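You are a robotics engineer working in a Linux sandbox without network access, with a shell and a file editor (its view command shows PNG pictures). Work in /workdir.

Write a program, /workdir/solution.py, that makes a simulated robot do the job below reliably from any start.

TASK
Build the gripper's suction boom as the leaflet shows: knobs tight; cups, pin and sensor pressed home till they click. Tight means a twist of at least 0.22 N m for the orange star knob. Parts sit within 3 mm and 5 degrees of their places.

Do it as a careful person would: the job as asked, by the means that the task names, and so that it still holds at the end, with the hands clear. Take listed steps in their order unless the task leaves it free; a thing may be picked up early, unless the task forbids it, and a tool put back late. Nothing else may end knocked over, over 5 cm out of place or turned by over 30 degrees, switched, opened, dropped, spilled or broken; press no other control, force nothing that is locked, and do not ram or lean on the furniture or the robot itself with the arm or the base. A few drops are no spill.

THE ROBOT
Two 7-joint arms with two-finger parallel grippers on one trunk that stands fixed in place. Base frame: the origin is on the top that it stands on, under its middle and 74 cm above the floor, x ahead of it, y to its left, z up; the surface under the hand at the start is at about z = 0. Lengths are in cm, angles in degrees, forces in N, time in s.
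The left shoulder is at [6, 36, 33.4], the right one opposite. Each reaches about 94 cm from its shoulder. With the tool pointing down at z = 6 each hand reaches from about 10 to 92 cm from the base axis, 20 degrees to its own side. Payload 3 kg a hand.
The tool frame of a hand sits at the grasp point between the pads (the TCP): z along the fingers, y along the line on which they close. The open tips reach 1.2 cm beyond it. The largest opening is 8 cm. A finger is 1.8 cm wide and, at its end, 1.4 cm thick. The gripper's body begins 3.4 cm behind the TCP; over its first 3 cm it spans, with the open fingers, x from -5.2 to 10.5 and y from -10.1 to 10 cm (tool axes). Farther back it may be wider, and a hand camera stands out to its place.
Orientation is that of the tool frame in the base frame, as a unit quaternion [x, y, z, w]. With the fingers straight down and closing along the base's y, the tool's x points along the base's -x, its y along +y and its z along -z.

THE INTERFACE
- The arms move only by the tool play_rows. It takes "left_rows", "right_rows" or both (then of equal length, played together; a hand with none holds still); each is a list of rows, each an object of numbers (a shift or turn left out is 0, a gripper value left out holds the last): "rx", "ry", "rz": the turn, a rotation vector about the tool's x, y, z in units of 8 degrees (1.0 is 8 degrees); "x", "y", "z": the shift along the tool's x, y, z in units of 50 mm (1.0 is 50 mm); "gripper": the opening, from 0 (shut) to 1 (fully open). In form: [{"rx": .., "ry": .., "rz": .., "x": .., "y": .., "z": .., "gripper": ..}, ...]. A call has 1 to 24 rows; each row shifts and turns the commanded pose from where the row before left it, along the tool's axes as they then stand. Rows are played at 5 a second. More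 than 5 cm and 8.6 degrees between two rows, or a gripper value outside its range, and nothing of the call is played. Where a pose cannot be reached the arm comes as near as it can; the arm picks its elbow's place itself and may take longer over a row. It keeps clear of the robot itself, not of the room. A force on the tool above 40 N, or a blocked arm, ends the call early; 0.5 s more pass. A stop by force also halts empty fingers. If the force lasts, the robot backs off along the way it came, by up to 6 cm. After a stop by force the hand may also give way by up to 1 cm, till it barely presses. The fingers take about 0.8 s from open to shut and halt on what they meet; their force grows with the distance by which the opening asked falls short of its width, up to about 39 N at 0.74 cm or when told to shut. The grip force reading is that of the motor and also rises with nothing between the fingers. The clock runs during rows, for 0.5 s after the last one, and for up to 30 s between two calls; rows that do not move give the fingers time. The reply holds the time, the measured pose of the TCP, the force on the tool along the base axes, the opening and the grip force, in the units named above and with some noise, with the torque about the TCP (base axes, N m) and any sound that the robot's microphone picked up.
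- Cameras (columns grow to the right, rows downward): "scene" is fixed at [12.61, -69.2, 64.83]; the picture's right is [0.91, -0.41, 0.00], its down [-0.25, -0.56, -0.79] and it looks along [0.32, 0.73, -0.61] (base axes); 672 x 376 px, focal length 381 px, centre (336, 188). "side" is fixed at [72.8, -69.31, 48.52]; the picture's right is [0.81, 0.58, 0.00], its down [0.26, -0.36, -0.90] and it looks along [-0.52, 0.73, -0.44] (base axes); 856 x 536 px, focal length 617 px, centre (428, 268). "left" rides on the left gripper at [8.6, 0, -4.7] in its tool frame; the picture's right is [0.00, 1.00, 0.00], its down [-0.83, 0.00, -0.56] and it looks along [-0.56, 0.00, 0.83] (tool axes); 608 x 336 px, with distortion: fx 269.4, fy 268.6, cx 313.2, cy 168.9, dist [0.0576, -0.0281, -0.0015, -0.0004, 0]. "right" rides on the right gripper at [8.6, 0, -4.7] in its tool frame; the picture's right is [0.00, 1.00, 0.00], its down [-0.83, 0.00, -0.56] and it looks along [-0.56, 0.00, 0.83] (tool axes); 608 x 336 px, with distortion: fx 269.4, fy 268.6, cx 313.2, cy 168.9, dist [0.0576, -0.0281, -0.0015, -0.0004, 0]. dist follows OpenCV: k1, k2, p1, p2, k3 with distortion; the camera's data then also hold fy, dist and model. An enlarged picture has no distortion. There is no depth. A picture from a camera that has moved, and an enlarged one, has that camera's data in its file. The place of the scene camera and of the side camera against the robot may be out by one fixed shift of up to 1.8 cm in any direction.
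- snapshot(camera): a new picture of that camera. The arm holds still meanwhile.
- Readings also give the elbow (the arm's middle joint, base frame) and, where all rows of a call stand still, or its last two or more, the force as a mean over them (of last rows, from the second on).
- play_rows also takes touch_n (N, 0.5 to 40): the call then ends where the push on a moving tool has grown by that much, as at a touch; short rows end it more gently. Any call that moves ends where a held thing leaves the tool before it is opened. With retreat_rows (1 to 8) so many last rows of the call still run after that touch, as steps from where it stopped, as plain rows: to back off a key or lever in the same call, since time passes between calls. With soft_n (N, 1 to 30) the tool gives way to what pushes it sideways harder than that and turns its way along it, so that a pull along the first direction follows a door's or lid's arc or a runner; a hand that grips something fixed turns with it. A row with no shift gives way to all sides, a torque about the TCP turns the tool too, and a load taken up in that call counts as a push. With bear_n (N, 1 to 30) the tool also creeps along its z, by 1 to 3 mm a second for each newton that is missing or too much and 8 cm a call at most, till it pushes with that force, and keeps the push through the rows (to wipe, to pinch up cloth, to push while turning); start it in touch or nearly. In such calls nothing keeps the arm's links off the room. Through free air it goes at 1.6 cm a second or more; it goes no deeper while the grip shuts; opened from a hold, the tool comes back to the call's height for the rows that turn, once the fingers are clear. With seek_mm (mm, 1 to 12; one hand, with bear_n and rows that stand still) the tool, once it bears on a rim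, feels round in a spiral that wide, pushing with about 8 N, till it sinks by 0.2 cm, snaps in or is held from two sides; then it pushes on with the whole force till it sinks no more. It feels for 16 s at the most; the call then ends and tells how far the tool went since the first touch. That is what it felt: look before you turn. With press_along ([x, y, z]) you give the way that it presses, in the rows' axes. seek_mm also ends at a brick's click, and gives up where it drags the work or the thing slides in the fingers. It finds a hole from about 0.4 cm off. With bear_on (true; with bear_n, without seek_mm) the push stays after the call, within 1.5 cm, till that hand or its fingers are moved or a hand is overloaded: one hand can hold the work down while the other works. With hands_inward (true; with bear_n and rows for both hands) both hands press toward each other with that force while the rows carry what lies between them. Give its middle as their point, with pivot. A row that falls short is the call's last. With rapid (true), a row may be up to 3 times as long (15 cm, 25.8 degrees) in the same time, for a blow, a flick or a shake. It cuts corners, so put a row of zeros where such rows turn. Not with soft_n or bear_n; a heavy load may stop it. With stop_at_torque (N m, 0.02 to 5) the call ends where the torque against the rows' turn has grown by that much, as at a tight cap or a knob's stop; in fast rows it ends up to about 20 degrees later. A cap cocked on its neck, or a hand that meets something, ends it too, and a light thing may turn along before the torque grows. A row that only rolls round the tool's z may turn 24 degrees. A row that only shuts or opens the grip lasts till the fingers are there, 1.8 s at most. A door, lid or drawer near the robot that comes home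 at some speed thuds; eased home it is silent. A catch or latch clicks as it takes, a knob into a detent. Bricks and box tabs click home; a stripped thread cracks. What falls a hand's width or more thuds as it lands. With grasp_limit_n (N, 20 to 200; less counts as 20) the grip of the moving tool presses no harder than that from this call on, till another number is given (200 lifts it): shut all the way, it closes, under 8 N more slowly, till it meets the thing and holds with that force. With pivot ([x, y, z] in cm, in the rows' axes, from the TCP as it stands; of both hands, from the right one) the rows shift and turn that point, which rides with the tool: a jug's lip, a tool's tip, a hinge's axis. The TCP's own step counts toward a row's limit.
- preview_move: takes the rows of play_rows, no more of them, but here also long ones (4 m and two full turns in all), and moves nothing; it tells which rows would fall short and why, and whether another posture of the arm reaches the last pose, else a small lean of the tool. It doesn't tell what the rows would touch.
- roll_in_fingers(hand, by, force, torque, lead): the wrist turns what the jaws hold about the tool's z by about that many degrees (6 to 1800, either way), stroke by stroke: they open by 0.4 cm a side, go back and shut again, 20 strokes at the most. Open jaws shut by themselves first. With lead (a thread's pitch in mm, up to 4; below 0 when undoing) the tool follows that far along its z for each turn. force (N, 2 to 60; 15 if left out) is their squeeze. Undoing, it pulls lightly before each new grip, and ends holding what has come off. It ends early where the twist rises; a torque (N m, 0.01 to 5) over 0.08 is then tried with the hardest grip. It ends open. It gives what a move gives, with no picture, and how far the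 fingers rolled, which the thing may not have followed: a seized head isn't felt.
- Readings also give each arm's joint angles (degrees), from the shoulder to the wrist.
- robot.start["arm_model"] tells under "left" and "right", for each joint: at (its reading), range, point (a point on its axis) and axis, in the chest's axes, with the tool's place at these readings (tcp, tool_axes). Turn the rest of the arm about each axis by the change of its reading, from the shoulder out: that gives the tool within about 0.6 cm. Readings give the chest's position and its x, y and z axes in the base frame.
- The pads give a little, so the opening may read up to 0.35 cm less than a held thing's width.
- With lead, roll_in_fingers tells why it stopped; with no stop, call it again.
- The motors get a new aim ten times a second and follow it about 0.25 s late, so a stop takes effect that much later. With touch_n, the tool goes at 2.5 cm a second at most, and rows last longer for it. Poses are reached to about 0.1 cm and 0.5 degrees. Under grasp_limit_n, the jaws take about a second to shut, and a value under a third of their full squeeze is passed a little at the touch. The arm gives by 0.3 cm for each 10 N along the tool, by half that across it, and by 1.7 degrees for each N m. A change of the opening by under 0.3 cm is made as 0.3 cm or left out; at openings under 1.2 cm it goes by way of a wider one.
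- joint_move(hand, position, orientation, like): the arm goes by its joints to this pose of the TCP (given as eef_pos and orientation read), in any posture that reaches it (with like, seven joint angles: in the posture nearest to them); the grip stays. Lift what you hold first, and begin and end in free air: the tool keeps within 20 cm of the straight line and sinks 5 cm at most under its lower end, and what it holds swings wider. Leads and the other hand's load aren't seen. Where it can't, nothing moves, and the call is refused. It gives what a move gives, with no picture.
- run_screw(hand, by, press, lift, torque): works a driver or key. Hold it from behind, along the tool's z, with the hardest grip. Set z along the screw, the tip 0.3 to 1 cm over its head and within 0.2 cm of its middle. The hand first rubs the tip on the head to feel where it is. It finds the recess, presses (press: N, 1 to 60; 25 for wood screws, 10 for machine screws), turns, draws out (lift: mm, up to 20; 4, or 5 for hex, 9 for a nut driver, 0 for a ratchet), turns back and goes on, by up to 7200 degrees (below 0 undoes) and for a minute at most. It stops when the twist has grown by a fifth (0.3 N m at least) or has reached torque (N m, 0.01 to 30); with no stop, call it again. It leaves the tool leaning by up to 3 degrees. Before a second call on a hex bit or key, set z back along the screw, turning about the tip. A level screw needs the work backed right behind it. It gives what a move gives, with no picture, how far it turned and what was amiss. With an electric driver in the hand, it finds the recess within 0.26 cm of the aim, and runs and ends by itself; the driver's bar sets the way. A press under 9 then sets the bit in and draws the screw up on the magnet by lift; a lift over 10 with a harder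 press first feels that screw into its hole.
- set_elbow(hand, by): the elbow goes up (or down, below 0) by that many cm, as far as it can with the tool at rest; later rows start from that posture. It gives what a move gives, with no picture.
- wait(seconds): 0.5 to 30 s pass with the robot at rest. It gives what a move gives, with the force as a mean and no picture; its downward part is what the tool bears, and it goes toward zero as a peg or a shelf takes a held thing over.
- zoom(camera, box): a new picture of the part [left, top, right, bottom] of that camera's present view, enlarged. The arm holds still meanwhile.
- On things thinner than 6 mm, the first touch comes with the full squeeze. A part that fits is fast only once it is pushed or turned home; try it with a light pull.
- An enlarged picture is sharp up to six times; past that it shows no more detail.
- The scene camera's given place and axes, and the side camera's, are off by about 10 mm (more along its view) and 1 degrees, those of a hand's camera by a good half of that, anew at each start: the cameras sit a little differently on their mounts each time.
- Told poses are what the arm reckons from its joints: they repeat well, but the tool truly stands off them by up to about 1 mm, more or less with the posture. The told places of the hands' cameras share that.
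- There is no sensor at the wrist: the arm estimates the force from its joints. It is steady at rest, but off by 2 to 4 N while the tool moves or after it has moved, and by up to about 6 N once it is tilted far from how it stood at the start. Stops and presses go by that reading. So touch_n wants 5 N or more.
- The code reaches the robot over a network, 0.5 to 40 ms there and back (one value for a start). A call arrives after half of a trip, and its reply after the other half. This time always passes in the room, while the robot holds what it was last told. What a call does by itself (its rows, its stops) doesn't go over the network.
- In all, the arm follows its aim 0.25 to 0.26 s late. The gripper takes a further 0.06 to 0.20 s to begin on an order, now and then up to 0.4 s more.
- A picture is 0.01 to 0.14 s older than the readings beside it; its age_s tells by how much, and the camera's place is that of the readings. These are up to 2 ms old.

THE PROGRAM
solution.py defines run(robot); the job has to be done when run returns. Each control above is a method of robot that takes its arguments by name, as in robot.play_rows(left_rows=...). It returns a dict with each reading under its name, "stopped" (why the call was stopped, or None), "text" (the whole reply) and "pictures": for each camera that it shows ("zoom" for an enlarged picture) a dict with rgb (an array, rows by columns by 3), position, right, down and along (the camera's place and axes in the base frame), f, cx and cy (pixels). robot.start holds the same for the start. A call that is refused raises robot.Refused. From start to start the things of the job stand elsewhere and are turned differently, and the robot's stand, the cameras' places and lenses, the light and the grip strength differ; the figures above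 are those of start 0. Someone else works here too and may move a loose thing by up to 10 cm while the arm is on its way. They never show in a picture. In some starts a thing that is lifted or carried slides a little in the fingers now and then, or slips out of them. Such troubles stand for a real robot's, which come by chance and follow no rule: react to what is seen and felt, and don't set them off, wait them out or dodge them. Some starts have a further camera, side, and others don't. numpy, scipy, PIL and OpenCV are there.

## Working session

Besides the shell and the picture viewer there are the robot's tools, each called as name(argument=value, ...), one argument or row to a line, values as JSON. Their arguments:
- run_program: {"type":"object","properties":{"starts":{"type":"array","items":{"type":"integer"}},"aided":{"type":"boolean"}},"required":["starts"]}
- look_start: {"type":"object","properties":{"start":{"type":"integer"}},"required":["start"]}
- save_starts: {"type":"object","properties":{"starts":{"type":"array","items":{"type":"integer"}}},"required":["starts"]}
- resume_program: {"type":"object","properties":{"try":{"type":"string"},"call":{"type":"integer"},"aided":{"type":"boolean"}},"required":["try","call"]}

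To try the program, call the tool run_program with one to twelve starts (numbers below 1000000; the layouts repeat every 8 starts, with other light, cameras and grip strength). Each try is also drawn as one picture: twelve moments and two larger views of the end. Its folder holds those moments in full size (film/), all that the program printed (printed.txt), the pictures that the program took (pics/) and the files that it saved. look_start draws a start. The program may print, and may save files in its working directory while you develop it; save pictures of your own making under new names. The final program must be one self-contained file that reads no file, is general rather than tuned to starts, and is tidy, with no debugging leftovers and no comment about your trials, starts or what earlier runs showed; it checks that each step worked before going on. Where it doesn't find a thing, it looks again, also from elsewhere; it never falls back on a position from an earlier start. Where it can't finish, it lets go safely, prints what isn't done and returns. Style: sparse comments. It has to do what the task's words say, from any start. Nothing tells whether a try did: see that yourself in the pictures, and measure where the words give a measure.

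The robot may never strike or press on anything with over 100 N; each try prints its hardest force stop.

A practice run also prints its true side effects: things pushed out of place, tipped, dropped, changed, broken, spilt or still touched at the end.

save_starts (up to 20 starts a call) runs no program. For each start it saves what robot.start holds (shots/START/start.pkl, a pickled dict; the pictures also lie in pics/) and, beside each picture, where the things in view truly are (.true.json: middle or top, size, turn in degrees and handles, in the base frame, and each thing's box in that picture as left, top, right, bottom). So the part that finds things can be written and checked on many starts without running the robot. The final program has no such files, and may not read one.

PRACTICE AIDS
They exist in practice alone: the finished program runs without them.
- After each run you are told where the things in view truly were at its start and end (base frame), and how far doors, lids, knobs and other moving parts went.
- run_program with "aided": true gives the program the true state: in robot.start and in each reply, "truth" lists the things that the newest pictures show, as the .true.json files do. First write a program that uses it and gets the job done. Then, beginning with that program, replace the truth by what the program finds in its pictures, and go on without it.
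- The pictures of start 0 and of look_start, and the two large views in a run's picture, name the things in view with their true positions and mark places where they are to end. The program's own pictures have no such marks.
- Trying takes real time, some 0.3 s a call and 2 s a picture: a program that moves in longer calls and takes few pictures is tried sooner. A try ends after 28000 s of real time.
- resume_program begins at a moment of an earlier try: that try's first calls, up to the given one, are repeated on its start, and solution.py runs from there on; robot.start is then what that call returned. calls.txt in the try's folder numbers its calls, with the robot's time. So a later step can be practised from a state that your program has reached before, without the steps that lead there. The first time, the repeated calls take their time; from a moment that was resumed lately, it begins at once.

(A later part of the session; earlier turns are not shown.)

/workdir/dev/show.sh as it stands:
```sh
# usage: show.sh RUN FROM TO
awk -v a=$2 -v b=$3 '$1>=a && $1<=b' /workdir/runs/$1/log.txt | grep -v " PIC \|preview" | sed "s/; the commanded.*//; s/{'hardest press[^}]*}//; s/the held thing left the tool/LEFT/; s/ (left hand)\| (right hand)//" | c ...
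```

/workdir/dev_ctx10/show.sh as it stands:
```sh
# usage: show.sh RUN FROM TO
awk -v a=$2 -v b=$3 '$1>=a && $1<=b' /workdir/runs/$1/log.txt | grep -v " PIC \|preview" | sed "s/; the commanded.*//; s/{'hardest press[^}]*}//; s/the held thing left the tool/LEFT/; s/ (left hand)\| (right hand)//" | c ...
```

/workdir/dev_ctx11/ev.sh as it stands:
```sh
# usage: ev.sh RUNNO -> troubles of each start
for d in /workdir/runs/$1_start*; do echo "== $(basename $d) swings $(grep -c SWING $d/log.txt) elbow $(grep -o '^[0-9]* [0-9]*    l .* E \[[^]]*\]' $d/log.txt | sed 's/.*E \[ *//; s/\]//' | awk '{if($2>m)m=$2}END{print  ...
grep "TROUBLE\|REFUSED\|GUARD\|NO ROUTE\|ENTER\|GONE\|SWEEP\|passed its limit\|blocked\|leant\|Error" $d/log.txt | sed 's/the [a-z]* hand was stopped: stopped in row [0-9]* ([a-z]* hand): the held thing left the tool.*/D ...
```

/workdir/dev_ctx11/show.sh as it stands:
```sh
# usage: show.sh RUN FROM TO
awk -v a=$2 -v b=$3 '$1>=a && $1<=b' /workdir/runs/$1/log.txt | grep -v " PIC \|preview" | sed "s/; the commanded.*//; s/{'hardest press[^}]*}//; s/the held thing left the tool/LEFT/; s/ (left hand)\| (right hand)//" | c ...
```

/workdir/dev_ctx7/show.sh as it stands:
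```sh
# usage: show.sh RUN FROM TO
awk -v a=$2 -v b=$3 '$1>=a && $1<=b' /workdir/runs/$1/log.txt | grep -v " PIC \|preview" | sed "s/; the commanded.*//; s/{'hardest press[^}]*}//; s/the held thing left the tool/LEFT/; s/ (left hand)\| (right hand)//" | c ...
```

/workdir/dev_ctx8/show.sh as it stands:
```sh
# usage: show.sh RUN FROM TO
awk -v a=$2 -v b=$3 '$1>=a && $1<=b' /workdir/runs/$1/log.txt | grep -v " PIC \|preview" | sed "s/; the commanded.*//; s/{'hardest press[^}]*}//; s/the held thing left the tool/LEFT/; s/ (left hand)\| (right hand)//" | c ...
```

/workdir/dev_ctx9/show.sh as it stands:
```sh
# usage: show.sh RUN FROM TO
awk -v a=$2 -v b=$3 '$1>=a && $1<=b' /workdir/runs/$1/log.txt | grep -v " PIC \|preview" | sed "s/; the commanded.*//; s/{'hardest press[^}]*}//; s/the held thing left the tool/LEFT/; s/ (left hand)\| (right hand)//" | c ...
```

run_program(
  starts=[57,58,59,60,61,62,63,64,65,66],
  aided=true,
)

```text
start 57: the program ran to its end; ended at 3238 s after 2072 calls; force stops 0; side effects: none; picture: runs/041_start57/film.png
truly, at the start (base frame, cm): black cup arm middle [26.8, 48.5, 3.7], turned -79.0 degrees; yellow stem spring middle [35.2, 40.4, 1.7], turned -66.0 degrees; black cup arm middle [12.0, 51.4, 3.7], turned -98.0 degrees; yellow stem spring middle [35.3, 46.1, 1.7], turned -71.0 degrees; black cup arm middle [20.0, 60.2, 3.7], turned -61.0 degrees; yellow stem spring middle [35.6, 60.6, 1.7], turned -94.0 degrees; red locator block middle [24.0, -10.5, 1.5], turned -114.0 degrees; blue bellows cup middle [38.0, -4.0, 2.9], turned -90.0 degrees; blue bellows cup middle [38.0, -12.0, 2.9], turned -90.0 degrees; blue bellows cup middle [38.0, -20.0, 2.9], turned -90.0 degrees; tall locating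 pin middle [21.0, -22.0, 5.6], turned -90.0 degrees; orange-tipped sensor middle [27.0, -22.0, 4.6], turned -90.0 degrees; orange star knob middle [39.1, 33.3, 1.2], turned -100.0 degrees; orange star knob middle [29.1, 15.1, 1.2], turned -127.0 degrees; orange star knob middle [32.4, 31.9, 1.2], turned -70.0 degrees; orange star knob middle [32.4, 5.7, 1.2], turned -121.0 degrees
truly, at the end (base frame, cm): black cup arm middle [22.7, 12.5, 8.9], turned 89.0 degrees; yellow stem spring middle [30.0, 1.5, 9.9], turned 160.0 degrees; black cup arm middle [27.3, 1.5, 8.9], turned -91.0 degrees; yellow stem spring middle [20.1, 12.5, 9.9], turned -102.0 degrees; black cup arm middle [27.3, 34.6, 8.9], turned -90.0 degrees; yellow stem spring middle [30.1, 34.5, 9.9], turned -124.0 degrees; red locator block middle [25.0, 23.6, 6.7], turned -90.0 degrees; blue bellows cup middle [39.2, 56.4, 2.1], turned 21.0 degrees; blue bellows cup middle [20.0, 12.6, 13.7], turned -61.0 degrees; blue bellows cup middle [30.0, 34.6, 13.7], turned -44.0 degrees; tall locating pin middle [21.0, -22.0, 5.6], turned -90.0 degrees; orange-tipped sensor middle [27.0, -22.0, 4.6], turned -90.0 degrees; orange star knob middle [25.0, 1.5, 9.4], turned 33.0 degrees; orange star knob middle [25.0, 12.5, 9.4], turned -94.0 degrees; orange star knob middle [25.0, 23.5, 9.4], turned -132.0 degrees; orange star knob middle [25.0, 34.5, 9.4], turned 93.0 degrees
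Stopped: the cup could not be brought to stud 4
Not done: the cup at stud 4 is not mounted; the sensor at stud 2 is not mounted; the pin at stud 2 is not mounted

start 58: the program ran to its end; ended at 2154 s after 1431 calls; force stops 0; side effects: none; picture: runs/041_start58/film.png
truly, at the start (base frame, cm): black cup arm middle [29.2, 33.1, 3.7], turned -96.0 degrees; yellow stem spring middle [50.0, 24.2, 1.7], turned -117.0 degrees; black cup arm middle [24.5, 40.8, 3.7], turned -93.0 degrees; yellow stem spring middle [48.3, 33.0, 1.7], turned -63.0 degrees; black cup arm middle [34.3, 49.0, 3.7], turned -103.0 degrees; yellow stem spring middle [47.5, 42.1, 1.7], turned -62.0 degrees; red locator block middle [28.7, -28.5, 1.5], turned -85.0 degrees; blue bellows cup middle [43.0, -19.0, 2.9], turned -90.0 degrees; blue bellows cup middle [43.0, -27.0, 2.9], turned -90.0 degrees; blue bellows cup middle [43.0, -35.0, 2.9], turned -90.0 degrees; tall locating pin middle [26.0, -37.0, 5.6], turned -90.0 degrees; orange-tipped sensor middle [32.0, -37.0, 4.6], turned -90.0 degrees; orange star knob middle [36.7, 9.4, 1.2], turned -123.0 degrees; orange star knob middle [44.0, 12.4, 1.2], turned -106.0 degrees; orange star knob middle [38.8, 0.6, 1.2], turned -110.0 degrees; orange star knob middle [36.6, -7.3, 1.2], turned -126.0 degrees
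truly, at the end (base frame, cm): black cup arm middle [27.7, -2.5, 8.9], turned 90.0 degrees; yellow stem spring middle [35.0, -13.5, 9.9], turned -180.0 degrees; black cup arm middle [32.3, -13.5, 8.9], turned -90.0 degrees; yellow stem spring middle [35.1, 19.5, 9.9], turned -64.0 degrees; black cup arm middle [32.4, 19.5, 8.9], turned -90.0 degrees; yellow stem spring middle [25.1, -2.6, 9.9], turned -166.0 degrees; red locator block middle [30.0, 8.5, 6.7], turned -90.0 degrees; blue bellows cup middle [35.0, -13.5, 13.7], turned -135.0 degrees; blue bellows cup middle [25.0, -2.6, 13.7], turned -80.0 degrees; blue bellows cup middle [35.1, 19.5, 13.7], turned -30.0 degrees; tall locating pin middle [25.0, 8.4, 12.2], turned 30.0 degrees; orange-tipped sensor middle [35.0, 8.5, 11.2], turned 16.0 degrees; orange star knob middle [30.0, 19.5, 9.4], turned -91.0 degrees; orange star knob middle [30.0, -2.5, 9.4], turned -32.0 degrees; orange star knob middle [30.0, -13.5, 9.4], turned 171.0 degrees; orange star knob middle [30.0, 8.5, 9.4], turned -33.0 degrees
The boom is built.

start 59: the program ran to its end; ended at 2431 s after 1584 calls; force stops 0; side effects: none; picture: runs/041_start59/film.png
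truly, at the start (base frame, cm): black cup arm middle [30.3, 40.5, 3.7], turned -93.0 degrees; yellow stem spring middle [46.1, 37.7, 1.7], turned -50.0 degrees; black cup arm middle [25.5, 50.2, 3.7], turned -94.0 degrees; yellow stem spring middle [34.1, 46.9, 1.7], turned -63.0 degrees; black cup arm middle [31.4, 58.1, 3.7], turned -64.0 degrees; yellow stem spring middle [40.6, 54.6, 1.7], turned -107.0 degrees; red locator block middle [15.3, -15.1, 1.5], turned -105.0 degrees; blue bellows cup middle [43.0, -9.0, 2.9], turned -90.0 degrees; blue bellows cup middle [43.0, -17.0, 2.9], turned -90.0 degrees; blue bellows cup middle [43.0, -25.0, 2.9], turned -90.0 degrees; tall locating pin middle [26.0, -27.0, 5.6], turned -90.0 degrees; orange-tipped sensor middle [32.0, -27.0, 4.6], turned -90.0 degrees; orange star knob middle [35.3, 24.3, 1.2], turned -90.0 degrees; orange star knob middle [42.4, 26.4, 1.2], turned -52.0 degrees; orange star knob middle [45.8, 20.2, 1.2], turned -69.0 degrees; orange star knob middle [46.4, 10.3, 1.2], turned -108.0 degrees
truly, at the end (base frame, cm): black cup arm middle [32.3, -3.5, 8.9], turned -90.0 degrees; yellow stem spring middle [25.1, 7.4, 9.9], turned -155.0 degrees; black cup arm middle [27.7, 7.5, 8.9], turned 90.0 degrees; yellow stem spring middle [35.0, -3.5, 9.9], turned 146.0 degrees; black cup arm middle [32.3, 29.5, 8.9], turned -90.0 degrees; yellow stem spring middle [35.0, 29.5, 9.9], turned -138.0 degrees; red locator block middle [30.0, 18.5, 6.7], turned -90.0 degrees; blue bellows cup middle [35.0, -3.5, 13.7], turned -135.0 degrees; blue bellows cup middle [25.0, 7.5, 13.7], turned -105.0 degrees; blue bellows cup middle [35.0, 29.5, 13.7], turned -74.0 degrees; tall locating pin middle [25.1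, 18.4, 12.2], turned 29.0 degrees; orange-tipped sensor middle [35.0, 18.5, 11.2], turned -102.0 degrees; orange star knob middle [30.0, 18.5, 9.4], turned -139.0 degrees; orange star knob middle [30.0, -3.5, 9.4], turned -105.0 degrees; orange star knob middle [30.0, 7.5, 9.4], turned 94.0 degrees; orange star knob middle [30.0, 29.5, 9.4], turned 26.0 degrees
The boom is built.

start 60: the program ran to its end; ended at 3265 s after 2131 calls; force stops 0; side effects: sb cup on the floor; picture: runs/041_start60/film.png
truly, at the start (base frame, cm): black cup arm middle [25.9, 38.2, 3.7], turned -96.0 degrees; yellow stem spring middle [42.8, 29.1, 1.7], turned -74.0 degrees; black cup arm middle [29.2, 44.0, 3.7], turned -90.0 degrees; yellow stem spring middle [35.6, 35.2, 1.7], turned -80.0 degrees; black cup arm middle [19.2, 49.9, 3.7], turned -97.0 degrees; yellow stem spring middle [40.9, 38.5, 1.7], turned -127.0 degrees; red locator block middle [26.1, -22.2, 1.5], turned -111.0 degrees; blue bellows cup middle [43.0, -14.0, 2.9], turned -90.0 degrees; blue bellows cup middle [43.0, -22.0, 2.9], turned -90.0 degrees; blue bellows cup middle [43.0, -30.0, 2.9], turned -90.0 degrees; tall locating pin middle [26.0, -32.0, 5.6], turned -90.0 degrees; orange-tipped sensor middle [32.0, -32.0, 4.6], turned -90.0 degrees; orange star knob middle [38.1, 16.6, 1.2], turned -110.0 degrees; orange star knob middle [38.8, 5.2, 1.2], turned -73.0 degrees; orange star knob middle [41.2, 22.8, 1.2], turned -118.0 degrees; orange star knob middle [33.9, -1.9, 1.2], turned -117.0 degrees
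truly, at the end (base frame, cm): black cup arm middle [27.7, 2.5, 8.9], turned 90.0 degrees; yellow stem spring middle [25.0, 2.4, 9.9], turned 166.0 degrees; black cup arm middle [32.3, 24.5, 8.9], turned -90.0 degrees; yellow stem spring middle [35.0, -8.5, 9.9], turned -125.0 degrees; black cup arm middle [32.3, -8.5, 8.9], turned -90.0 degrees; yellow stem spring middle [35.0, 24.5, 9.9], turned -143.0 degrees; red locator block middle [30.0, 13.5, 6.7], turned -90.0 degrees; blue bellows cup middle [25.0, 2.5, 13.7], turned -120.0 degrees; blue bellows cup middle [34.4, -131.9, -71.9], turned -175.0 degrees; blue bellows cup middle [35.0, 24.4, 13.7], turned -45.0 degrees; tall locating pin middle [26.0, -32.0, 5.6], turned -90.0 degrees; orange-tipped sensor middle [32.0, -32.0, 4.6], turned -90.0 degrees; orange star knob middle [30.0, 13.5, 9.4], turned 23.0 degrees; orange star knob middle [30.0, 2.5, 9.4], turned -139.0 degrees; orange star knob middle [30.0, -8.5, 9.4], turned -117.0 degrees; orange star knob middle [30.0, 24.5, 9.4], turned -37.0 degrees
Stopped: the cup could not be brought to stud 4
Not done: the cup at stud 4 is not mounted; the sensor at stud 2 is not mounted; the pin at stud 2 is not mounted

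start 61: the program ran to its end; ended at 5656 s after 4638 calls; force stops 1, the hardest at 40 N; side effects: none; picture: runs/041_start61/film.png
truly, at the start (base frame, cm): black cup arm middle [17.7, 21.8, 3.7], turned -59.0 degrees; yellow stem spring middle [39.2, 21.0, 1.7], turned -70.0 degrees; black cup arm middle [30.6, 22.5, 3.7], turned -90.0 degrees; yellow stem spring middle [45.6, 18.6, 1.7], turned -88.0 degrees; black cup arm middle [35.7, 40.3, 3.7], turned -96.0 degrees; yellow stem spring middle [32.1, 34.8, 1.7], turned -59.0 degrees; red locator block middle [28.1, -38.5, 1.5], turned -96.0 degrees; blue bellows cup middle [43.0, -29.0, 2.9], turned -90.0 degrees; blue bellows cup middle [43.0, -37.0, 2.9], turned -90.0 degrees; blue bellows cup middle [43.0, -45.0, 2.9], turned -90.0 degrees; tall locating pin middle [26.0, -47.0, 5.6], turned -90.0 degrees; orange-tipped sensor middle [32.0, -47.0, 4.6], turned -90.0 degrees; orange star knob middle [41.5, 12.4, 1.2], turned -113.0 degrees; orange star knob middle [37.1, -4.5, 1.2], turned -93.0 degrees; orange star knob middle [43.2, 2.2, 1.2], turned -56.0 degrees; orange star knob middle [43.5, -9.4, 1.2], turned -110.0 degrees
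truly, at the end (base frame, cm): black cup arm middle [32.3, -23.4, 8.9], turned -90.0 degrees; yellow stem spring middle [35.1, 9.5, 9.9], turned -51.0 degrees; black cup arm middle [32.3, 9.5, 8.9], turned -90.0 degrees; yellow stem spring middle [24.9, -12.5, 9.9], turned 166.0 degrees; black cup arm middle [27.7, -12.5, 8.9], turned 90.0 degrees; yellow stem spring middle [35.0, -23.4, 9.9], turned 152.0 degrees; red locator block middle [30.0, -1.4, 6.7], turned -90.0 degrees; blue bellows cup middle [35.0, -23.4, 13.7], turned -76.0 degrees; blue bellows cup middle [25.0, -12.5, 13.7], turned -45.0 degrees; blue bellows cup middle [35.0, 9.5, 13.7], turned -61.0 degrees; tall locating pin middle [31.7, -33.2, 0.9], turned 66.0 degrees; orange-tipped sensor middle [38.7, -23.3, 1.0], turned 24.0 degrees; orange star knob middle [30.0, -23.5, 9.4], turned -135.0 degrees; orange star knob middle [30.0, -12.5, 9.4], turned -156.0 degrees; orange star knob middle [30.0, -1.5, 9.4], turned 10.0 degrees; orange star knob middle [30.0, 9.5, 9.4], turned -152.0 degrees
Stopped: the sensor could not be brought to stud 2
Not done: the sensor at stud 2 is not mounted; the pin at stud 2 is not mounted

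start 62: the program ran to its end; ended at 6619 s after 5484 calls; force stops 1, the hardest at 40 N; side effects: none; picture: runs/041_start62/film.png
truly, at the start (base frame, cm): black cup arm middle [17.4, 19.3, 3.7], turned -123.0 degrees; yellow stem spring middle [43.0, 18.6, 1.7], turned -92.0 degrees; black cup arm middle [30.5, 23.6, 3.7], turned -68.0 degrees; yellow stem spring middle [46.7, 27.1, 1.7], turned -101.0 degrees; black cup arm middle [31.8, 34.4, 3.7], turned -79.0 degrees; yellow stem spring middle [51.8, 28.9, 1.7], turned -115.0 degrees; red locator block middle [32.3, -33.4, 1.5], turned -88.0 degrees; blue bellows cup middle [43.0, -29.0, 2.9], turned -90.0 degrees; blue bellows cup middle [43.0, -37.0, 2.9], turned -90.0 degrees; blue bellows cup middle [43.0, -45.0, 2.9], turned -90.0 degrees; tall locating pin middle [26.0, -47.0, 5.6], turned -90.0 degrees; orange-tipped sensor middle [32.0, -47.0, 4.6], turned -90.0 degrees; orange star knob middle [34.1, -3.4, 1.2], turned -84.0 degrees; orange star knob middle [42.3, 6.7, 1.2], turned -87.0 degrees; orange star knob middle [39.9, -6.1, 1.2], turned -92.0 degrees; orange star knob middle [45.7, -5.9, 1.2], turned -115.0 degrees
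truly, at the end (base frame, cm): black cup arm middle [32.3, -23.5, 8.9], turned -90.0 degrees; yellow stem spring middle [35.0, -23.5, 9.9], turned -123.0 degrees; black cup arm middle [32.3, 9.6, 8.9], turned -90.0 degrees; yellow stem spring middle [25.1, -12.5, 9.9], turned -177.0 degrees; black cup arm middle [27.7, -12.5, 8.9], turned 90.0 degrees; yellow stem spring middle [35.1, 9.6, 9.9], turned -129.0 degrees; red locator block middle [30.0, -1.5, 6.7], turned -90.0 degrees; blue bellows cup middle [35.0, -23.5, 13.7], turned -76.0 degrees; blue bellows cup middle [25.0, -12.5, 13.7], turned -45.0 degrees; blue bellows cup middle [35.0, 9.6, 13.7], turned -24.0 degrees; tall locating pin middle [21.9, -44.2, 1.7], turned -141.0 degrees; orange-tipped sensor middle [74.4, -31.9, 1.0], turned 68.0 degrees; orange star knob middle [30.0, -1.5, 9.4], turned 3.0 degrees; orange star knob middle [30.0, -12.5, 9.4], turned -148.0 degrees; orange star knob middle [30.0, -23.5, 9.4], turned -95.0 degrees; orange star knob middle [30.0, 9.5, 9.4], turned -32.0 degrees
Stopped: the sensor could not be brought to stud 2
Not done: the sensor at stud 2 is not mounted; the pin at stud 2 is not mounted

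start 63: the program ran to its end; ended at 2409 s after 1536 calls; force stops 0; side effects: none; picture: runs/041_start63/film.png
truly, at the start (base frame, cm): black cup arm middle [21.7, 30.0, 3.7], turned -91.0 degrees; yellow stem spring middle [38.8, 27.3, 1.7], turned -87.0 degrees; black cup arm middle [25.1, 39.1, 3.7], turned -93.0 degrees; yellow stem spring middle [49.7, 36.0, 1.7], turned -117.0 degrees; black cup arm middle [31.6, 46.8, 3.7], turned -64.0 degrees; yellow stem spring middle [47.1, 30.5, 1.7], turned -76.0 degrees; red locator block middle [28.5, -27.2, 1.5], turned -68.0 degrees; blue bellows cup middle [43.0, -19.0, 2.9], turned -90.0 degrees; blue bellows cup middle [43.0, -27.0, 2.9], turned -90.0 degrees; blue bellows cup middle [43.0, -35.0, 2.9], turned -90.0 degrees; tall locating pin middle [26.0, -37.0, 5.6], turned -90.0 degrees; orange-tipped sensor middle [32.0, -37.0, 4.6], turned -90.0 degrees; orange star knob middle [42.2, 22.7, 1.2], turned -82.0 degrees; orange star knob middle [33.6, 14.2, 1.2], turned -71.0 degrees; orange star knob middle [36.4, 7.8, 1.2], turned -97.0 degrees; orange star knob middle [36.8, -7.4, 1.2], turned -116.0 degrees
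truly, at the end (base frame, cm): black cup arm middle [32.3, -13.6, 8.9], turned -90.0 degrees; yellow stem spring middle [35.1, -13.6, 9.9], turned -104.0 degrees; black cup arm middle [27.7, -2.4, 8.9], turned 90.0 degrees; yellow stem spring middle [35.1, 19.5, 9.9], turned -117.0 degrees; black cup arm middle [32.3, 19.5, 8.9], turned -90.0 degrees; yellow stem spring middle [25.1, -2.4, 9.9], turned -151.0 degrees; red locator block middle [30.0, 8.5, 6.7], turned -90.0 degrees; blue bellows cup middle [35.0, -13.6, 13.7], turned -135.0 degrees; blue bellows cup middle [25.0, -2.4, 13.7], turned -75.0 degrees; blue bellows cup middle [35.0, 19.5, 13.7], turned -30.0 degrees; tall locating pin middle [25.0, 8.6, 12.2], turned -76.0 degrees; orange-tipped sensor middle [35.0, 8.5, 11.2], turned 46.0 degrees; orange star knob middle [30.0, -13.5, 9.4], turned -29.0 degrees; orange star knob middle [30.0, -2.5, 9.4], turned 150.0 degrees; orange star knob middle [30.0, 19.5, 9.4], turned -30.0 degrees; orange star knob middle [30.0, 8.5, 9.4], turned -29.0 degrees
The boom is built.

start 64: the program ran to its end; ended at 2599 s after 17237 calls; force stops 0; side effects: none; picture: runs/041_start64/film.png
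truly, at the start (base frame, cm): black cup arm middle [29.5, 30.5, 3.7], turned -88.0 degrees; yellow stem spring middle [41.3, 29.7, 1.7], turned -90.0 degrees; black cup arm middle [29.9, 38.3, 3.7], turned -87.0 degrees; yellow stem spring middle [40.6, 36.3, 1.7], turned -73.0 degrees; black cup arm middle [40.3, 50.4, 3.7], turned -60.0 degrees; yellow stem spring middle [44.6, 39.7, 1.7], turned -78.0 degrees; red locator block middle [26.0, -28.3, 1.5], turned -91.0 degrees; blue bellows cup middle [43.0, -19.0, 2.9], turned -90.0 degrees; blue bellows cup middle [43.0, -27.0, 2.9], turned -90.0 degrees; blue bellows cup middle [43.0, -35.0, 2.9], turned -90.0 degrees; tall locating pin middle [26.0, -37.0, 5.6], turned -90.0 degrees; orange-tipped sensor middle [32.0, -37.0, 4.6], turned -90.0 degrees; orange star knob middle [45.7, 20.9, 1.2], turned -68.0 degrees; orange star knob middle [38.1, -1.1, 1.2], turned -70.0 degrees; orange star knob middle [38.9, 16.4, 1.2], turned -90.0 degrees; orange star knob middle [47.0, 9.4, 1.2], turned -112.0 degrees
truly, at the end (base frame, cm): black cup arm middle [32.3, -13.5, 8.9], turned -90.0 degrees; yellow stem spring middle [35.1, -13.5, 9.9], turned -120.0 degrees; black cup arm middle [27.7, -2.5, 8.9], turned 90.0 degrees; yellow stem spring middle [25.0, -2.4, 9.9], turned -162.0 degrees; black cup arm middle [32.3, 19.5, 8.9], turned -90.0 degrees; yellow stem spring middle [35.1, 19.4, 9.9], turned -108.0 degrees; red locator block middle [30.0, 8.5, 6.7], turned -90.0 degrees; blue bellows cup middle [35.0, 19.5, 13.7], turned -120.0 degrees; blue bellows cup middle [25.0, -2.5, 13.7], turned -15.0 degrees; blue bellows cup middle [48.8, -24.3, 2.1], turned -72.0 degrees; tall locating pin middle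 [26.0, -37.0, 5.6], turned -90.0 degrees; orange-tipped sensor middle [32.0, -37.0, 4.6], turned -90.0 degrees; orange star knob middle [30.0, -2.5, 9.4], turned -151.0 degrees; orange star knob middle [30.0, 19.5, 9.4], turned -90.0 degrees; orange star knob middle [30.0, 8.5, 9.4], turned -152.0 degrees; orange star knob middle [30.0, -13.5, 9.4], turned 82.0 degrees
Stopped: the cup could not be brought to stud 4
Not done: the cup at stud 4 is not mounted; the sensor at stud 2 is not mounted; the pin at stud 2 is not mounted

start 65: the program ran to its end; ended at 1208 s after 764 calls; force stops 0; side effects: none; picture: runs/041_start65/film.png
truly, at the start (base frame, cm): black cup arm middle [26.8, 48.5, 3.7], turned -79.0 degrees; yellow stem spring middle [35.2, 40.4, 1.7], turned -66.0 degrees; black cup arm middle [12.0, 51.4, 3.7], turned -98.0 degrees; yellow stem spring middle [35.3, 46.1, 1.7], turned -71.0 degrees; black cup arm middle [20.0, 60.2, 3.7], turned -61.0 degrees; yellow stem spring middle [35.6, 60.6, 1.7], turned -94.0 degrees; red locator block middle [24.0, -10.5, 1.5], turned -114.0 degrees; blue bellows cup middle [38.0, -4.0, 2.9], turned -90.0 degrees; blue bellows cup middle [38.0, -12.0, 2.9], turned -90.0 degrees; blue bellows cup middle [38.0, -20.0, 2.9], turned -90.0 degrees; tall locating pin middle [21.0, -22.0, 5.6], turned -90.0 degrees; orange-tipped sensor middle [27.0, -22.0, 4.6], turned -90.0 degrees; orange star knob middle [39.1, 33.3, 1.2], turned -100.0 degrees; orange star knob middle [29.1, 15.1, 1.2], turned -127.0 degrees; orange star knob middle [32.4, 31.9, 1.2], turned -70.0 degrees; orange star knob middle [32.4, 5.7, 1.2], turned -121.0 degrees
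truly, at the end (base frame, cm): black cup arm middle [22.7, 12.6, 8.9], turned 90.0 degrees; yellow stem spring middle [35.2, 40.4, 1.7], turned -66.0 degrees; black cup arm middle [27.3, 1.4, 8.9], turned -90.0 degrees; yellow stem spring middle [35.3, 46.1, 1.7], turned -71.0 degrees; black cup arm middle [27.3, 34.5, 8.9], turned -90.0 degrees; yellow stem spring middle [35.6, 60.6, 1.7], turned -94.0 degrees; red locator block middle [25.0, 23.5, 6.7], turned -90.0 degrees; blue bellows cup middle [38.0, -4.0, 2.9], turned -90.0 degrees; blue bellows cup middle [38.0, -12.0, 2.9], turned -90.0 degrees; blue bellows cup middle [38.0, -20.0, 2.9], turned -90.0 degrees; tall locating pin middle [21.0, -22.0, 5.6], turned -90.0 degrees; orange-tipped sensor middle [27.0, -22.0, 4.6], turned -90.0 degrees; orange star knob middle [39.1, 33.3, 1.2], turned -100.0 degrees; orange star knob middle [25.0, 23.5, 9.4], turned 158.0 degrees; orange star knob middle [43.0, 49.9, 1.2], turned 10.0 degrees; orange star knob middle [25.0, 34.5, 9.4], turned 119.0 degrees
Stopped: the knob could not be brought to stud 3
Not done: the knob at stud 3 is not mounted; the knob at stud 4 is not mounted; the spring at stud 1 is not mounted; the spring at stud 3 is not mounted; the spring at stud 4 is not mounted; the cup at stud 1 is not mounted; the cup at stud 3 is not mounted; the cup at stud 4 is not mounted; the sensor at stud 2 is not mounted; the pin at stud 2 is not mounted

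start 66: the program ran to its end; ended at 7203 s after 4711 calls; force stops 0; side effects: none; picture: runs/041_start66/film.png
truly, at the start (base frame, cm): black cup arm middle [29.2, 33.1, 3.7], turned -96.0 degrees; yellow stem spring middle [50.0, 24.2, 1.7], turned -117.0 degrees; black cup arm middle [24.5, 40.8, 3.7], turned -93.0 degrees; yellow stem spring middle [48.2, 33.0, 1.7], turned -63.0 degrees; black cup arm middle [34.3, 49.0, 3.7], turned -103.0 degrees; yellow stem spring middle [47.5, 42.1, 1.7], turned -62.0 degrees; red locator block middle [28.7, -28.5, 1.5], turned -85.0 degrees; blue bellows cup middle [43.0, -19.0, 2.9], turned -90.0 degrees; blue bellows cup middle [43.0, -27.0, 2.9], turned -90.0 degrees; blue bellows cup middle [43.0, -35.0, 2.9], turned -90.0 degrees; tall locating pin middle [26.0, -37.0, 5.6], turned -90.0 degrees; orange-tipped sensor middle [32.0, -37.0, 4.6], turned -90.0 degrees; orange star knob middle [36.7, 9.4, 1.2], turned -123.0 degrees; orange star knob middle [44.0, 12.4, 1.2], turned -106.0 degrees; orange star knob middle [38.8, 0.7, 1.2], turned -110.0 degrees; orange star knob middle [36.6, -7.3, 1.2], turned -126.0 degrees
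truly, at the end (base frame, cm): black cup arm middle [27.7, -2.6, 8.9], turned 90.0 degrees; yellow stem spring middle [35.1, -13.5, 9.9], turned 153.0 degrees; black cup arm middle [32.3, -13.5, 8.9], turned -91.0 degrees; yellow stem spring middle [35.0, 19.4, 9.9], turned -63.0 degrees; black cup arm middle [32.3, 19.5, 8.9], turned -90.0 degrees; yellow stem spring middle [25.0, -2.6, 9.9], turned -166.0 degrees; red locator block middle [30.0, 8.5, 6.7], turned -90.0 degrees; blue bellows cup middle [35.0, -13.5, 13.7], turned -135.0 degrees; blue bellows cup middle [25.0, -2.6, 13.7], turned -75.0 degrees; blue bellows cup middle [35.0, 19.5, 13.7], turned -30.0 degrees; tall locating pin middle [25.3, -22.3, 0.9], turned -92.0 degrees; orange-tipped sensor middle [35.3, -8.4, 1.0], turned -41.0 degrees; orange star knob middle [30.0, 19.5, 9.4], turned -92.0 degrees; orange star knob middle [30.0, -2.5, 9.4], turned 88.0 degrees; orange star knob middle [30.0, -13.5, 9.4], turned -156.0 degrees; orange star knob middle [30.0, 8.5, 9.4], turned -31.0 degrees
Stopped: the sensor could not be brought to stud 2
Not done: the sensor at stud 2 is not mounted; the pin at stud 2 is not mounted
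```

```bash
cd /workdir; for s in 65 64 57; do echo "== $s"; grep "TROUBLE\|FORCED\|ENTER\|GONE\|SWEEP\|LONG SHOT\|NO ROUTE\|GUARD\|REFUSED" runs/041_start$s/log.txt | sed 's/the [a-z]* hand was stopped: stopped in row [0-9]* ([a-z]* hand): the held thing left the tool.*/DROP/' | cut -c1-130 | awk '{k=$3$4$5$6$7; c[k]++; if(c[k]<=2) print}END{for(k in c) if(c[k]>2) print "   x" c[k], k}' | head -28; done
```

```text
== 65
761 1173 NO ROUTE 0 d0761.pkl
761 1173 TROUBLE no free way for the right hand
761 1173 NO ROUTE 0 d0761.pkl
761 1173 TROUBLE no free way for the right hand
763 1204 NO ROUTE 0 d0763.pkl
   x45 TROUBLEnofreewayfor
   x45 NOROUTE0d0761.pkl
== 64
337 429 TROUBLE the block was not gripped
349 451 ENTER block [ 27.07 -25.18   2.13] None False
395 548 TROUBLE the block was not gripped
410 578 LONG SHOT True 2
430 626 ENTER block [ 29.88 -24.69   2.13] None False
1155 1917 FORCED DROP [47.6, -23.52, 11.2]
1155 1917 TROUBLE the right hand was stopped: the held thing left the tool
1167 1928 ENTER cup [ 48.86 -24.3    2.41] None False
1185 1962 TROUBLE the cup was not gripped
1193 1971 ENTER cup [ 48.85 -24.3    2.41] None False
1276 2085 TROUBLE the cup was not gripped
1284 2093 ENTER cup [ 48.83 -24.3    2.41] None False
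1310 2132 ENTER cup [ 48.84 -24.3    2.41] None False
1337 2174 ENTER cup [ 48.83 -24.27   2.41] None False
1363 2213 ENTER cup [ 48.86 -24.23   2.41] None False
1393 2254 ENTER cup [ 48.84 -24.28   2.41] None False
1443 2318 ENTER cup [ 48.83 -24.25   2.41] None False
1469 2358 ENTER cup [ 48.84 -24.25   2.41] None False
1530 2406 NO ROUTE 26 d1530.pkl
1556 2406 NO ROUTE 26 d1556.pkl
1582 2406 NO ROUTE 26 d1582.pkl
1608 2406 NO ROUTE 26 d1608.pkl
1634 2406 NO ROUTE 26 d1634.pkl
1660 2406 NO ROUTE 26 d1660.pkl
1686 2406 NO ROUTE 26 d1686.pkl
1712 2406 NO ROUTE 26 d1712.pkl
1824 2406 NO ROUTE 26 d1824.pkl
1936 2406 NO ROUTE 26 d1936.pkl
== 57
198 253 ENTER arm [11.72 51.41  2.36] None False
1362 2062 FORCED DROP [36.07, -2.48, 16.59]
1362 2062 TROUBLE the right hand was stopped: the held thing left the tool
1374 2075 ENTER cup [32.48  8.39  2.04] None False
1413 2151 ENTER cup [35.18 55.2   2.04] None False
1445 2216 ENTER cup [39.22 55.96  2.41] None False
1474 2263 TROUBLE the cup was not gripped
1482 2272 ENTER cup [39.28 56.04  2.41] None False
1515 2325 TROUBLE the cup was not gripped
1523 2331 ENTER cup [39.32 56.11  2.41] None False
1561 2388 ENTER cup [39.34 56.09  2.41] None False
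1602 2451 ENTER cup [39.26 56.05  2.41] None False
1641 2513 ENTER cup [39.25 56.07  2.41] None False
1677 2573 ENTER cup [39.28 56.17  2.41] None False
1714 2636 ENTER cup [39.25 56.18  2.41] None False
1750 2699 ENTER cup [39.27 56.18  2.41] None False
1791 2768 ENTER cup [39.18 56.06  2.41] None False
1791 2768 TROUBLE no hand can get at the cup
1800 2812 ENTER cup [39.25 56.15  2.41] None False
1836 2868 ENTER cup [39.26 56.24  2.41] None False
1864 2913 ENTER cup [39.26 56.23  2.41] None False
1902 2973 ENTER cup [39.18 56.3   2.41] None False
1948 3042 ENTER cup [39.15 56.19  2.41] None False
1986 3097 ENTER cup [39.22 56.39  2.41] None False
2023 3154 ENTER cup [39.22 56.35  2.41] None False
2063 3218 ENTER cup [39.21 56.33  2.41] None False
   x16 TROUBLEthecupwasnot
```

```bash
cd /workdir; sh dev/show.sh 041_start65 745 762 200 | grep -v "truth err" | head -24; echo; sh dev/show.sh 041_start64 1155 1195 220 | grep -v "SWING\|JM"
```

```text
745 1147    r 3 {'grasp_limit_n': 24} [24.93, 23.48, 10.61] yaw -165 lean 0 F [-1.3, 2.3, -0.2] Tz 0.06 op 3.0 21.9 E [ 18 -15  56] sw -12 q3 20  
746 1149    r 4  [24.9, 23.5, 10.59] yaw 165 lean 0 F [-0.4, 2.8, -1.5] Tz 0.14 op 3.0 22.6 E [ 17 -15  56] sw -9 q3 15  
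747 1150    r 4  [24.92, 23.52, 10.58] yaw 135 lean 0 F [-1.8, 1.5, 0.2] Tz 0.24 op 3.0 22.0 E [ 15 -14  56] sw -6 q3 10  
748 1151    r 4  [24.94, 23.53, 10.57] yaw 105 lean 0 F [-0.4, 1.7, 3.1] Tz 0.17 op 3.0 21.9 E [ 14 -14  56] sw -2 q3 3  
749 1153    r 4  [24.97, 23.54, 10.54] yaw 75 lean 0 F [-0.9, 1.4, 1.1] Tz -0.08 op 3.0 21.6 E [ 13 -14  56] sw 1 q3 -2  
750 1154    r 4  [24.99, 23.52, 10.52] yaw 45 lean 0 F [-1.9, 1.1, 1.0] Tz 0.18 op 3.0 21.5 E [ 11 -13  56] sw 5 q3 -8  
751 1155    r 4  [25.0, 23.5, 10.51] yaw 15 lean 0 F [-1.5, 1.5, -0.1] Tz 0.08 op 3.0 22.0 E [ 10 -13  56] sw 8 q3 -13  
751 1155 STROKE 1776.0 3.0 3.0
752 1157    r 3  [24.99, 23.45, 10.5] yaw 15 lean 0 F [-2.2, -1.5, 0.0] Tz 0.16 op 4.2 0.0 E [ 10 -13  56] sw 8 q3 -13  
753 1162    r 24  [24.94, 23.43, 10.53] yaw -165 lean 0 F [-1.2, -1.4, -0.8] Tz -0.12 op 4.2 0.1 E [ 18 -15  56] sw -13 q3 20  
754 1164    r 3 {'grasp_limit_n': 24} [24.94, 23.49, 10.54] yaw -165 lean 0 F [-1.6, 1.8, -1.1] Tz -0.04 op 3.0 21.4 E [ 18 -15  56] sw -13 q3 20  
755 1165    r 4  [24.94, 23.51, 10.53] yaw 165 lean 0 F [-1.3, 2.8, 0.5] Tz 0.21 op 3.0 21.5 E [ 17 -15  56] sw -10 q3 16  
756 1166    r 4  [24.95, 23.52, 10.52] yaw 135 lean 0 F [-1.1, 1.1, -0.1] Tz 0.15 op 3.0 22.2 E [ 15 -14  56] sw -6 q3 9  
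757 1168    r 4  [24.98, 23.46, 10.52] yaw 106 lean 0 F [-1.1, -0.2, 0.6] Tz 0.64 op 3.06 24.1 E [ 14 -14  56] sw -3 q3 4  
758 1170    r 4  [24.95, 23.47, 10.51] yaw 75 lean 0 F [-0.5, -1.4, 0.4] Tz 0.3 op 3.31 24.6 E [ 13 -14  56] sw 1 q3 -3  
758 1170 TIGHT 1896.0 0.31000000000000005
759 1171    r 3  [24.95, 23.47, 10.5] yaw 75 lean 0 F [-0.1, -1.8, 0.4] Tz 0.09 op 4.12 0.0 E [ 13 -14  56] sw 1 q3 -3  
760 1173    r 6  [24.93, 23.43, 15.51] yaw 75 lean 0 F [-0.9, -2.6, 0.0] Tz -0.03 op 4.12 0.0 E [ 12 -16  58] sw 1 q3 -2  
761 1173 CONFIRM knob [-0.03 -0.02 -0.  ] [ 0.56  1.   17.7 ]
761 1173 NO ROUTE 0 d0761.pkl
761 1173 TROUBLE no free way for the right hand
761 1173 NO ROUTE 0 d0761.pkl
761 1173 TROUBLE no free way for the right hand
761 1173 NO ROUTE 0 d0761.pkl

1155 1917    r 2  [47.6, -23.52, 11.2] yaw 60 lean 0 F [0.7, -0.1, 1.1] Tz -0.07 op 0.0 24.5 E [ 17 -33  64] sw 0 q3 0  
1155 1917 FORCED DROP [47.6, -23.52, 11.2]
1155 1917 TROUBLE the right hand was stopped: LEFT
1156 1918    r 3  [47.59, -23.52, 11.2] yaw 60 lean 0 F [0.7, 0.1, 0.8] Tz -0.07 op 0.0 25.1 E [ 17 -33  64] sw 0 q3 0  
1158 1920    r 8  [47.56, -23.46, 23.97] yaw 60 lean 0 F [-0.1, -1.9, -1.1] Tz -0.15 op 0.0 24.7 E [  8 -36  66] sw -1 q3 -3  
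1160 1923    r 10  [49.33, -19.54, 19.9] yaw 60 lean 34 F [-0.4, -0.9, -2.1] Tz -0.13 op 0.0 24.4 E [ 19 -29  62] sw -1 q3 3  
1161 1923 LEADS cup [(1.14, [48.8, -24.3, 2.4], 0), (0.57, [49.8, -25.3, 2.0], 66)]
1163 1926    r 4  [49.5, -19.94, 15.29] yaw 75 lean 34 F [0.3, -1.7, 0.5] Tz -0.17 op 0.0 24.1 E [ 20 -29  62] sw -2 q3 4  
1166 1928    r 10  [47.27, -26.26, 15.88] yaw 60 lean 5 F [0.9, -2.2, 1.1] Tz -0.16 op 0.0 24.1 E [ 13 -34  65] sw -0 q3 -1  
1167 1928 RECOGNISE cup [ 48.86 -24.3    2.41] [14.79  0.  ] [ 0.47  1.   61.92]
1167 1928     truth err [ 0.06 -0.   -0.1 ]  tilt 0 vs 0.0
1167 1928 ENTER cup [ 48.86 -24.3    2.41] None False
1170 1942    r 22  [31.2, 20.45, 21.78] yaw 105 lean 20 F [-0.5, -0.7, -0.5] Tz -0.17 op 0.0 24.5 E [ 18 -17  57] sw -12 q3 23  
1171 1942 EXAMINE arm [30.12 19.48  5.2   0.08  0.  ] -> [30.08 19.46  5.2  -0.01  0.  ] [ 0.44  0.82 56.94]
1171 1942     truth err [ 0.08 -0.04 -0.05] yaw -0.0 tilt 0 vs 0.0
1173 1948    r 24  [52.49, -21.7, 14.39] yaw 30 lean 34 F [0.2, -0.9, -0.1] Tz -0.11 op 0.0 24.9 E [ 25 -29  59] sw 1 q3 -3  
1175 1948 EXAMINE cup [ 48.86 -24.3   -0.05  14.79   0.  ] -> [ 48.84 -24.33  -0.05  14.79   0.  ] [ 0.7   1.   17.64]
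1175 1948     truth err [ 0.04 -0.03 -0.1 ]  tilt 0 vs 0.0
1176 1948 PLAN cup right mount 0.19 [  0.    2.5   4.1 345.    0.    0.    0.    0. ] mount 0 lean 0 0 [0. 0. 1.] [ 35.08  19.46  11.6  119.99   0.  ]
1178 1951    r 12  [48.84, -24.32, 8.53] yaw -0 lean 0 F [-1.5, -0.9, 0.1] Tz -0.12 op 6.34 0.1 E [ 20 -31  62] sw 1 q3 -5  
1179 1951 LAST [0.09 0.01] [ 0.42  1.   48.6 ]
1179 1951     truth err [ 0.13 -0.02 -0.1 ]  tilt 0 vs 0.0
1180 1953    r 1  [48.82, -24.32, 8.39] yaw -0 lean 0 F [-1.8, -1.2, 0.3] Tz -0.08 op 6.34 0.1 E [ 20 -31  62] sw 1 q3 -5  
1181 1956    r 12 {'touch_n': 8} [48.85, -24.33, 2.5] yaw -0 lean 0 F [0.2, -0.8, 0.7] Tz -0.06 op 6.34 0.0 E [ 25 -30  59] sw 2 q3 -3  
1182 1957    r 2  [48.83, -24.33, 2.47] yaw -0 lean 0 F [0.5, -1.0, 0.4] Tz -0.06 op 6.34 0.1 E [ 25 -30  59] sw 2 q3 -3  
1183 1958    r 3 {'grasp_limit_n': 200} [48.83, -24.32, 2.47] yaw 0 lean 0 F [0.2, -1.6, 0.8] Tz -0.01 op 2.8 31.8 E [ 25 -30  59] sw 2 q3 -3  
1184 1960    r 3  [48.83, -24.33, 2.47] yaw 0 lean 0 F [0.2, -1.6, 0.4] Tz -0.02 op 6.29 0.0 E [ 25 -30  59] sw 2 q3 -3  
1185 1962    r 7  [48.82, -24.32, 8.46] yaw 0 lean 0 F [-1.4, -1.5, 0.9] Tz -0.18 op 6.29 0.2 E [ 20 -31  62] sw 1 q3 -5  
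1185 1962 TROUBLE the cup was not gripped
1187 1964    r 6  [48.8, -24.36, 24.01] yaw 0 lean 0 F [0.1, -0.9, 0.4] Tz -0.06 op 6.29 0.1 E [  9 -36  66] sw -1 q3 -5  
1189 1968    r 20  [49.59, -19.94, 15.33] yaw 75 lean 34 F [-1.1, -0.2, -1.3] Tz 0.02 op 6.29 0.1 E [ 20 -29  62] sw -2 q3 3  
1192 1971    r 10  [47.22, -26.18, 15.86] yaw 60 lean 5 F [1.4, -0.9, -0.8] Tz -0.19 op 6.29 0.2 E [ 13 -34  65] sw -0 q3 -2  
1193 1971 RECOGNISE cup [ 48.85 -24.3    2.41] [-4.73  0.  ] [ 0.47  1.   61.92]
1193 1971     truth err [ 0.05 -0.   -0.1 ]  tilt 0 vs 0.0
1193 1971 ENTER cup [ 48.85 -24.3    2.41] None False
```

```bash
cd /workdir; for s in 64 57 60; do grep -A14 "PLAN cup" runs/041_start$s/log.txt | grep "grasp_limit_n\|PLAN cup" | cut -c1-150 | head -12; echo; done
```

```text
1142 1900 PLAN cup right mount 0.01 [ 0.   2.5  4.1 45.   0.   0.   0.   0. ] mount 0 lean 0 0 [0. 0. 1.] [35.12 19.48 11.6  60.08  0.  ]
1149 1910    r 3 {'grasp_limit_n': 200} [43.01, -35.03, 3.31] yaw 45 lean 0 F [0.5, -1.9, 1.5] Tz 0.06 op 4.05 35.2 E [ 22 -35  62] sw 2 q3 -3  
1176 1948 PLAN cup right mount 0.19 [  0.    2.5   4.1 345.    0.    0.    0.    0. ] mount 0 lean 0 0 [0. 0. 1.] [ 35.08  19.46  11.6  119.99   0.  ]
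1183 1958    r 3 {'grasp_limit_n': 200} [48.83, -24.32, 2.47] yaw 0 lean 0 F [0.2, -1.6, 0.8] Tz -0.01 op 2.8 31.8 E [ 25 -30  59] sw 2 q3 -3  
1202 1989 PLAN cup right mount 0.2 [  0.    2.5   4.1 135.    0.    0.    0.    0. ] mount 0 lean 0 0 [0. 0. 1.] [ 35.1   19.47  11.6  -29.99   0.  ]
1209 2000    r 3 {'grasp_limit_n': 200} [42.97, -19.0, 3.31] yaw 135 lean 0 F [-0.1, -0.5, 1.5] Tz 0.05 op 4.03 34.9 E [ 23 -29  61] sw -2 q3 3  
1235 2032 PLAN cup right mount 0.09 [ 0.   2.5  4.1 30.   0.   0.   0.   0. ] mount 0 lean 0 0 [0. 0. 1.] [25.03 -2.53 11.6  74.74  0.  ]
1242 2042    r 3 {'grasp_limit_n': 200} [42.98, -27.02, 3.28] yaw 30 lean 0 F [-0.3, -0.5, 1.3] Tz 0.04 op 4.0 35.0 E [ 22 -30  61] sw 3 q3 -6  
1267 2071 PLAN cup right mount 0.12 [ 0.   2.5  4.1 30.   0.   0.   0.   0. ] mount 0 lean 0 0 [0. 0. 1.] [ 35.04 -13.52  11.6   59.98   0.  ]
1274 2081    r 3 {'grasp_limit_n': 200} [48.81, -24.34, 2.46] yaw 25 lean 0 F [-0.6, -1.7, 0.2] Tz -0.02 op 2.78 32.4 E [ 25 -29  59] sw 3 q3 -5  
1293 2108 PLAN cup right mount 0.21 [ 0.   2.5  4.1 15.   0.   0.   0.   0. ] mount 0 lean 0 0 [0. 0. 1.] [ 35.06 -13.52  11.6   74.83   0.  ]
1300 2119    r 3 {'grasp_limit_n': 200} [48.83, -24.32, 2.43] yaw -5 lean 0 F [0.5, -1.4, 1.6] Tz 0.02 op 2.78 32.6 E [ 25 -29  59] sw 3 q3 -4  

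1280 1956 PLAN cup right mount 1.3 [ 0.   2.5  4.1 60.  12.   0.   0.   0. ] mount 0 lean 12 12 [0. 0. 1.] [30.08 34.62 11.6  45.02  0.  ]
1287 1967    r 3 {'grasp_limit_n': 200} [38.09, -19.89, 3.31] yaw 60 lean 12 F [0.2, 1.7, 0.1] Tz 0.05 op 4.01 39.8 E [ 23 -29  60] sw 0 q3 25  
1315 2004 PLAN cup right mount 0.41 [ 0.   2.5  4.1 90.   0.   0.   0.   0. ] mount 0 lean 0 0 [0. 0. 1.] [20.04 12.6  11.6  28.71  0.  ]
1322 2015    r 3 {'grasp_limit_n': 200} [38.0, -11.92, 3.29] yaw 90 lean 0 F [0.6, 1.4, -0.2] Tz 0.05 op 3.97 40.2 E [ 20 -26  61] sw -1 q3 1  
1349 2045 PLAN cup right mount 0.14 [  0.    2.5   4.1 135.    0.    0.    0.    0. ] mount 0 lean 0 0 [0. 0. 1.] [ 30.     1.49  11.6  -30.6    0.  ]
1356 2056    r 3 {'grasp_limit_n': 200} [37.96, -3.92, 3.26] yaw 135 lean 0 F [0.5, 1.6, 2.1] Tz 0.04 op 4.05 39.8 E [ 22 -25  59] sw -7 q3 12  
1388 2107 PLAN cup left stage 20.37 [0.   0.   4.16 0.   0.   0.   0.   0.04] carry [   0.     -0.      2.2  -127.28    0.   -127.28] lean 24 24 [0. 0
1395 2122    l 3 {'grasp_limit_n': 200} [32.61, 8.43, 1.92] yaw 8 lean 24 F [2.4, -0.9, 1.5] Tz 0.32 op 2.7 38.7 E [24 27 59] sw 7 q3 22  
1420 2173 PLAN cup left stage 4.7 [0.  0.  5.  0.  0.  0.  0.  0.2] carry [  0.     0.     3.8  158.93   0.    84.5 ] lean 10 57 [0. 0. 1.] [  39.11  
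1427 2190    l 3 {'grasp_limit_n': 200} [34.02, 54.95, 2.65] yaw 11 lean 10 F [-0.5, -2.0, 1.4] Tz 0.16 op 3.19 37.5 E [23 42 60] sw -9 q3 -1  
1461 2245 PLAN cup left mount 0.03 [  0.    2.5   4.1 135.    0.    0.    0.    0. ] mount 0 lean 0 0 [0. 0. 1.] [ 29.98   1.49  11.6  119.33   0.  ]
1472 2260    l 3 {'grasp_limit_n': 200} [39.29, 56.02, 2.43] yaw -20 lean 0 F [0.5, -1.3, 0.2] Tz 0.27 op 2.66 37.3 E [22 45 61] sw -1 q3 -0  

1118 1883 PLAN cup right mount 0.08 [ 0.   2.5  4.1 60.   0.   0.   0.   0. ] mount 0 lean 0 0 [0. 0. 1.] [35.02 24.39 11.6  44.63  0.  ]
1125 1893    r 3 {'grasp_limit_n': 200} [42.94, -30.02, 3.3] yaw 60 lean 0 F [1.8, -1.5, 1.1] Tz -0.14 op 4.0 26.9 E [ 22 -31  61] sw 3 q3 -6  
1153 1929 PLAN cup right mount 0.08 [ 0.   2.5  4.1 90.   0.   0.   0.   0. ] mount 0 lean 0 0 [0. 0. 1.] [24.91  2.43 11.6  15.05  0.  ]
1160 1939    r 3 {'grasp_limit_n': 200} [42.97, -21.99, 3.29] yaw 90 lean 0 F [2.0, -0.7, 0.7] Tz -0.07 op 4.0 27.3 E [ 22 -28  61] sw 3 q3 -6  
1509 2441 PLAN cup right mount 0.19 [  0.    2.5   4.1 135.    0.    0.    0.    0. ] mount 0 lean 0 0 [0. 0. 1.] [ 24.9    2.4   11.6  -29.83   0.  ]
1516 2452    r 3 {'grasp_limit_n': 200} [42.92, -14.0, 3.3] yaw 135 lean 0 F [2.0, -1.1, 1.1] Tz -0.16 op 4.05 27.5 E [ 25 -31  60] sw -11 q3 19  
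```

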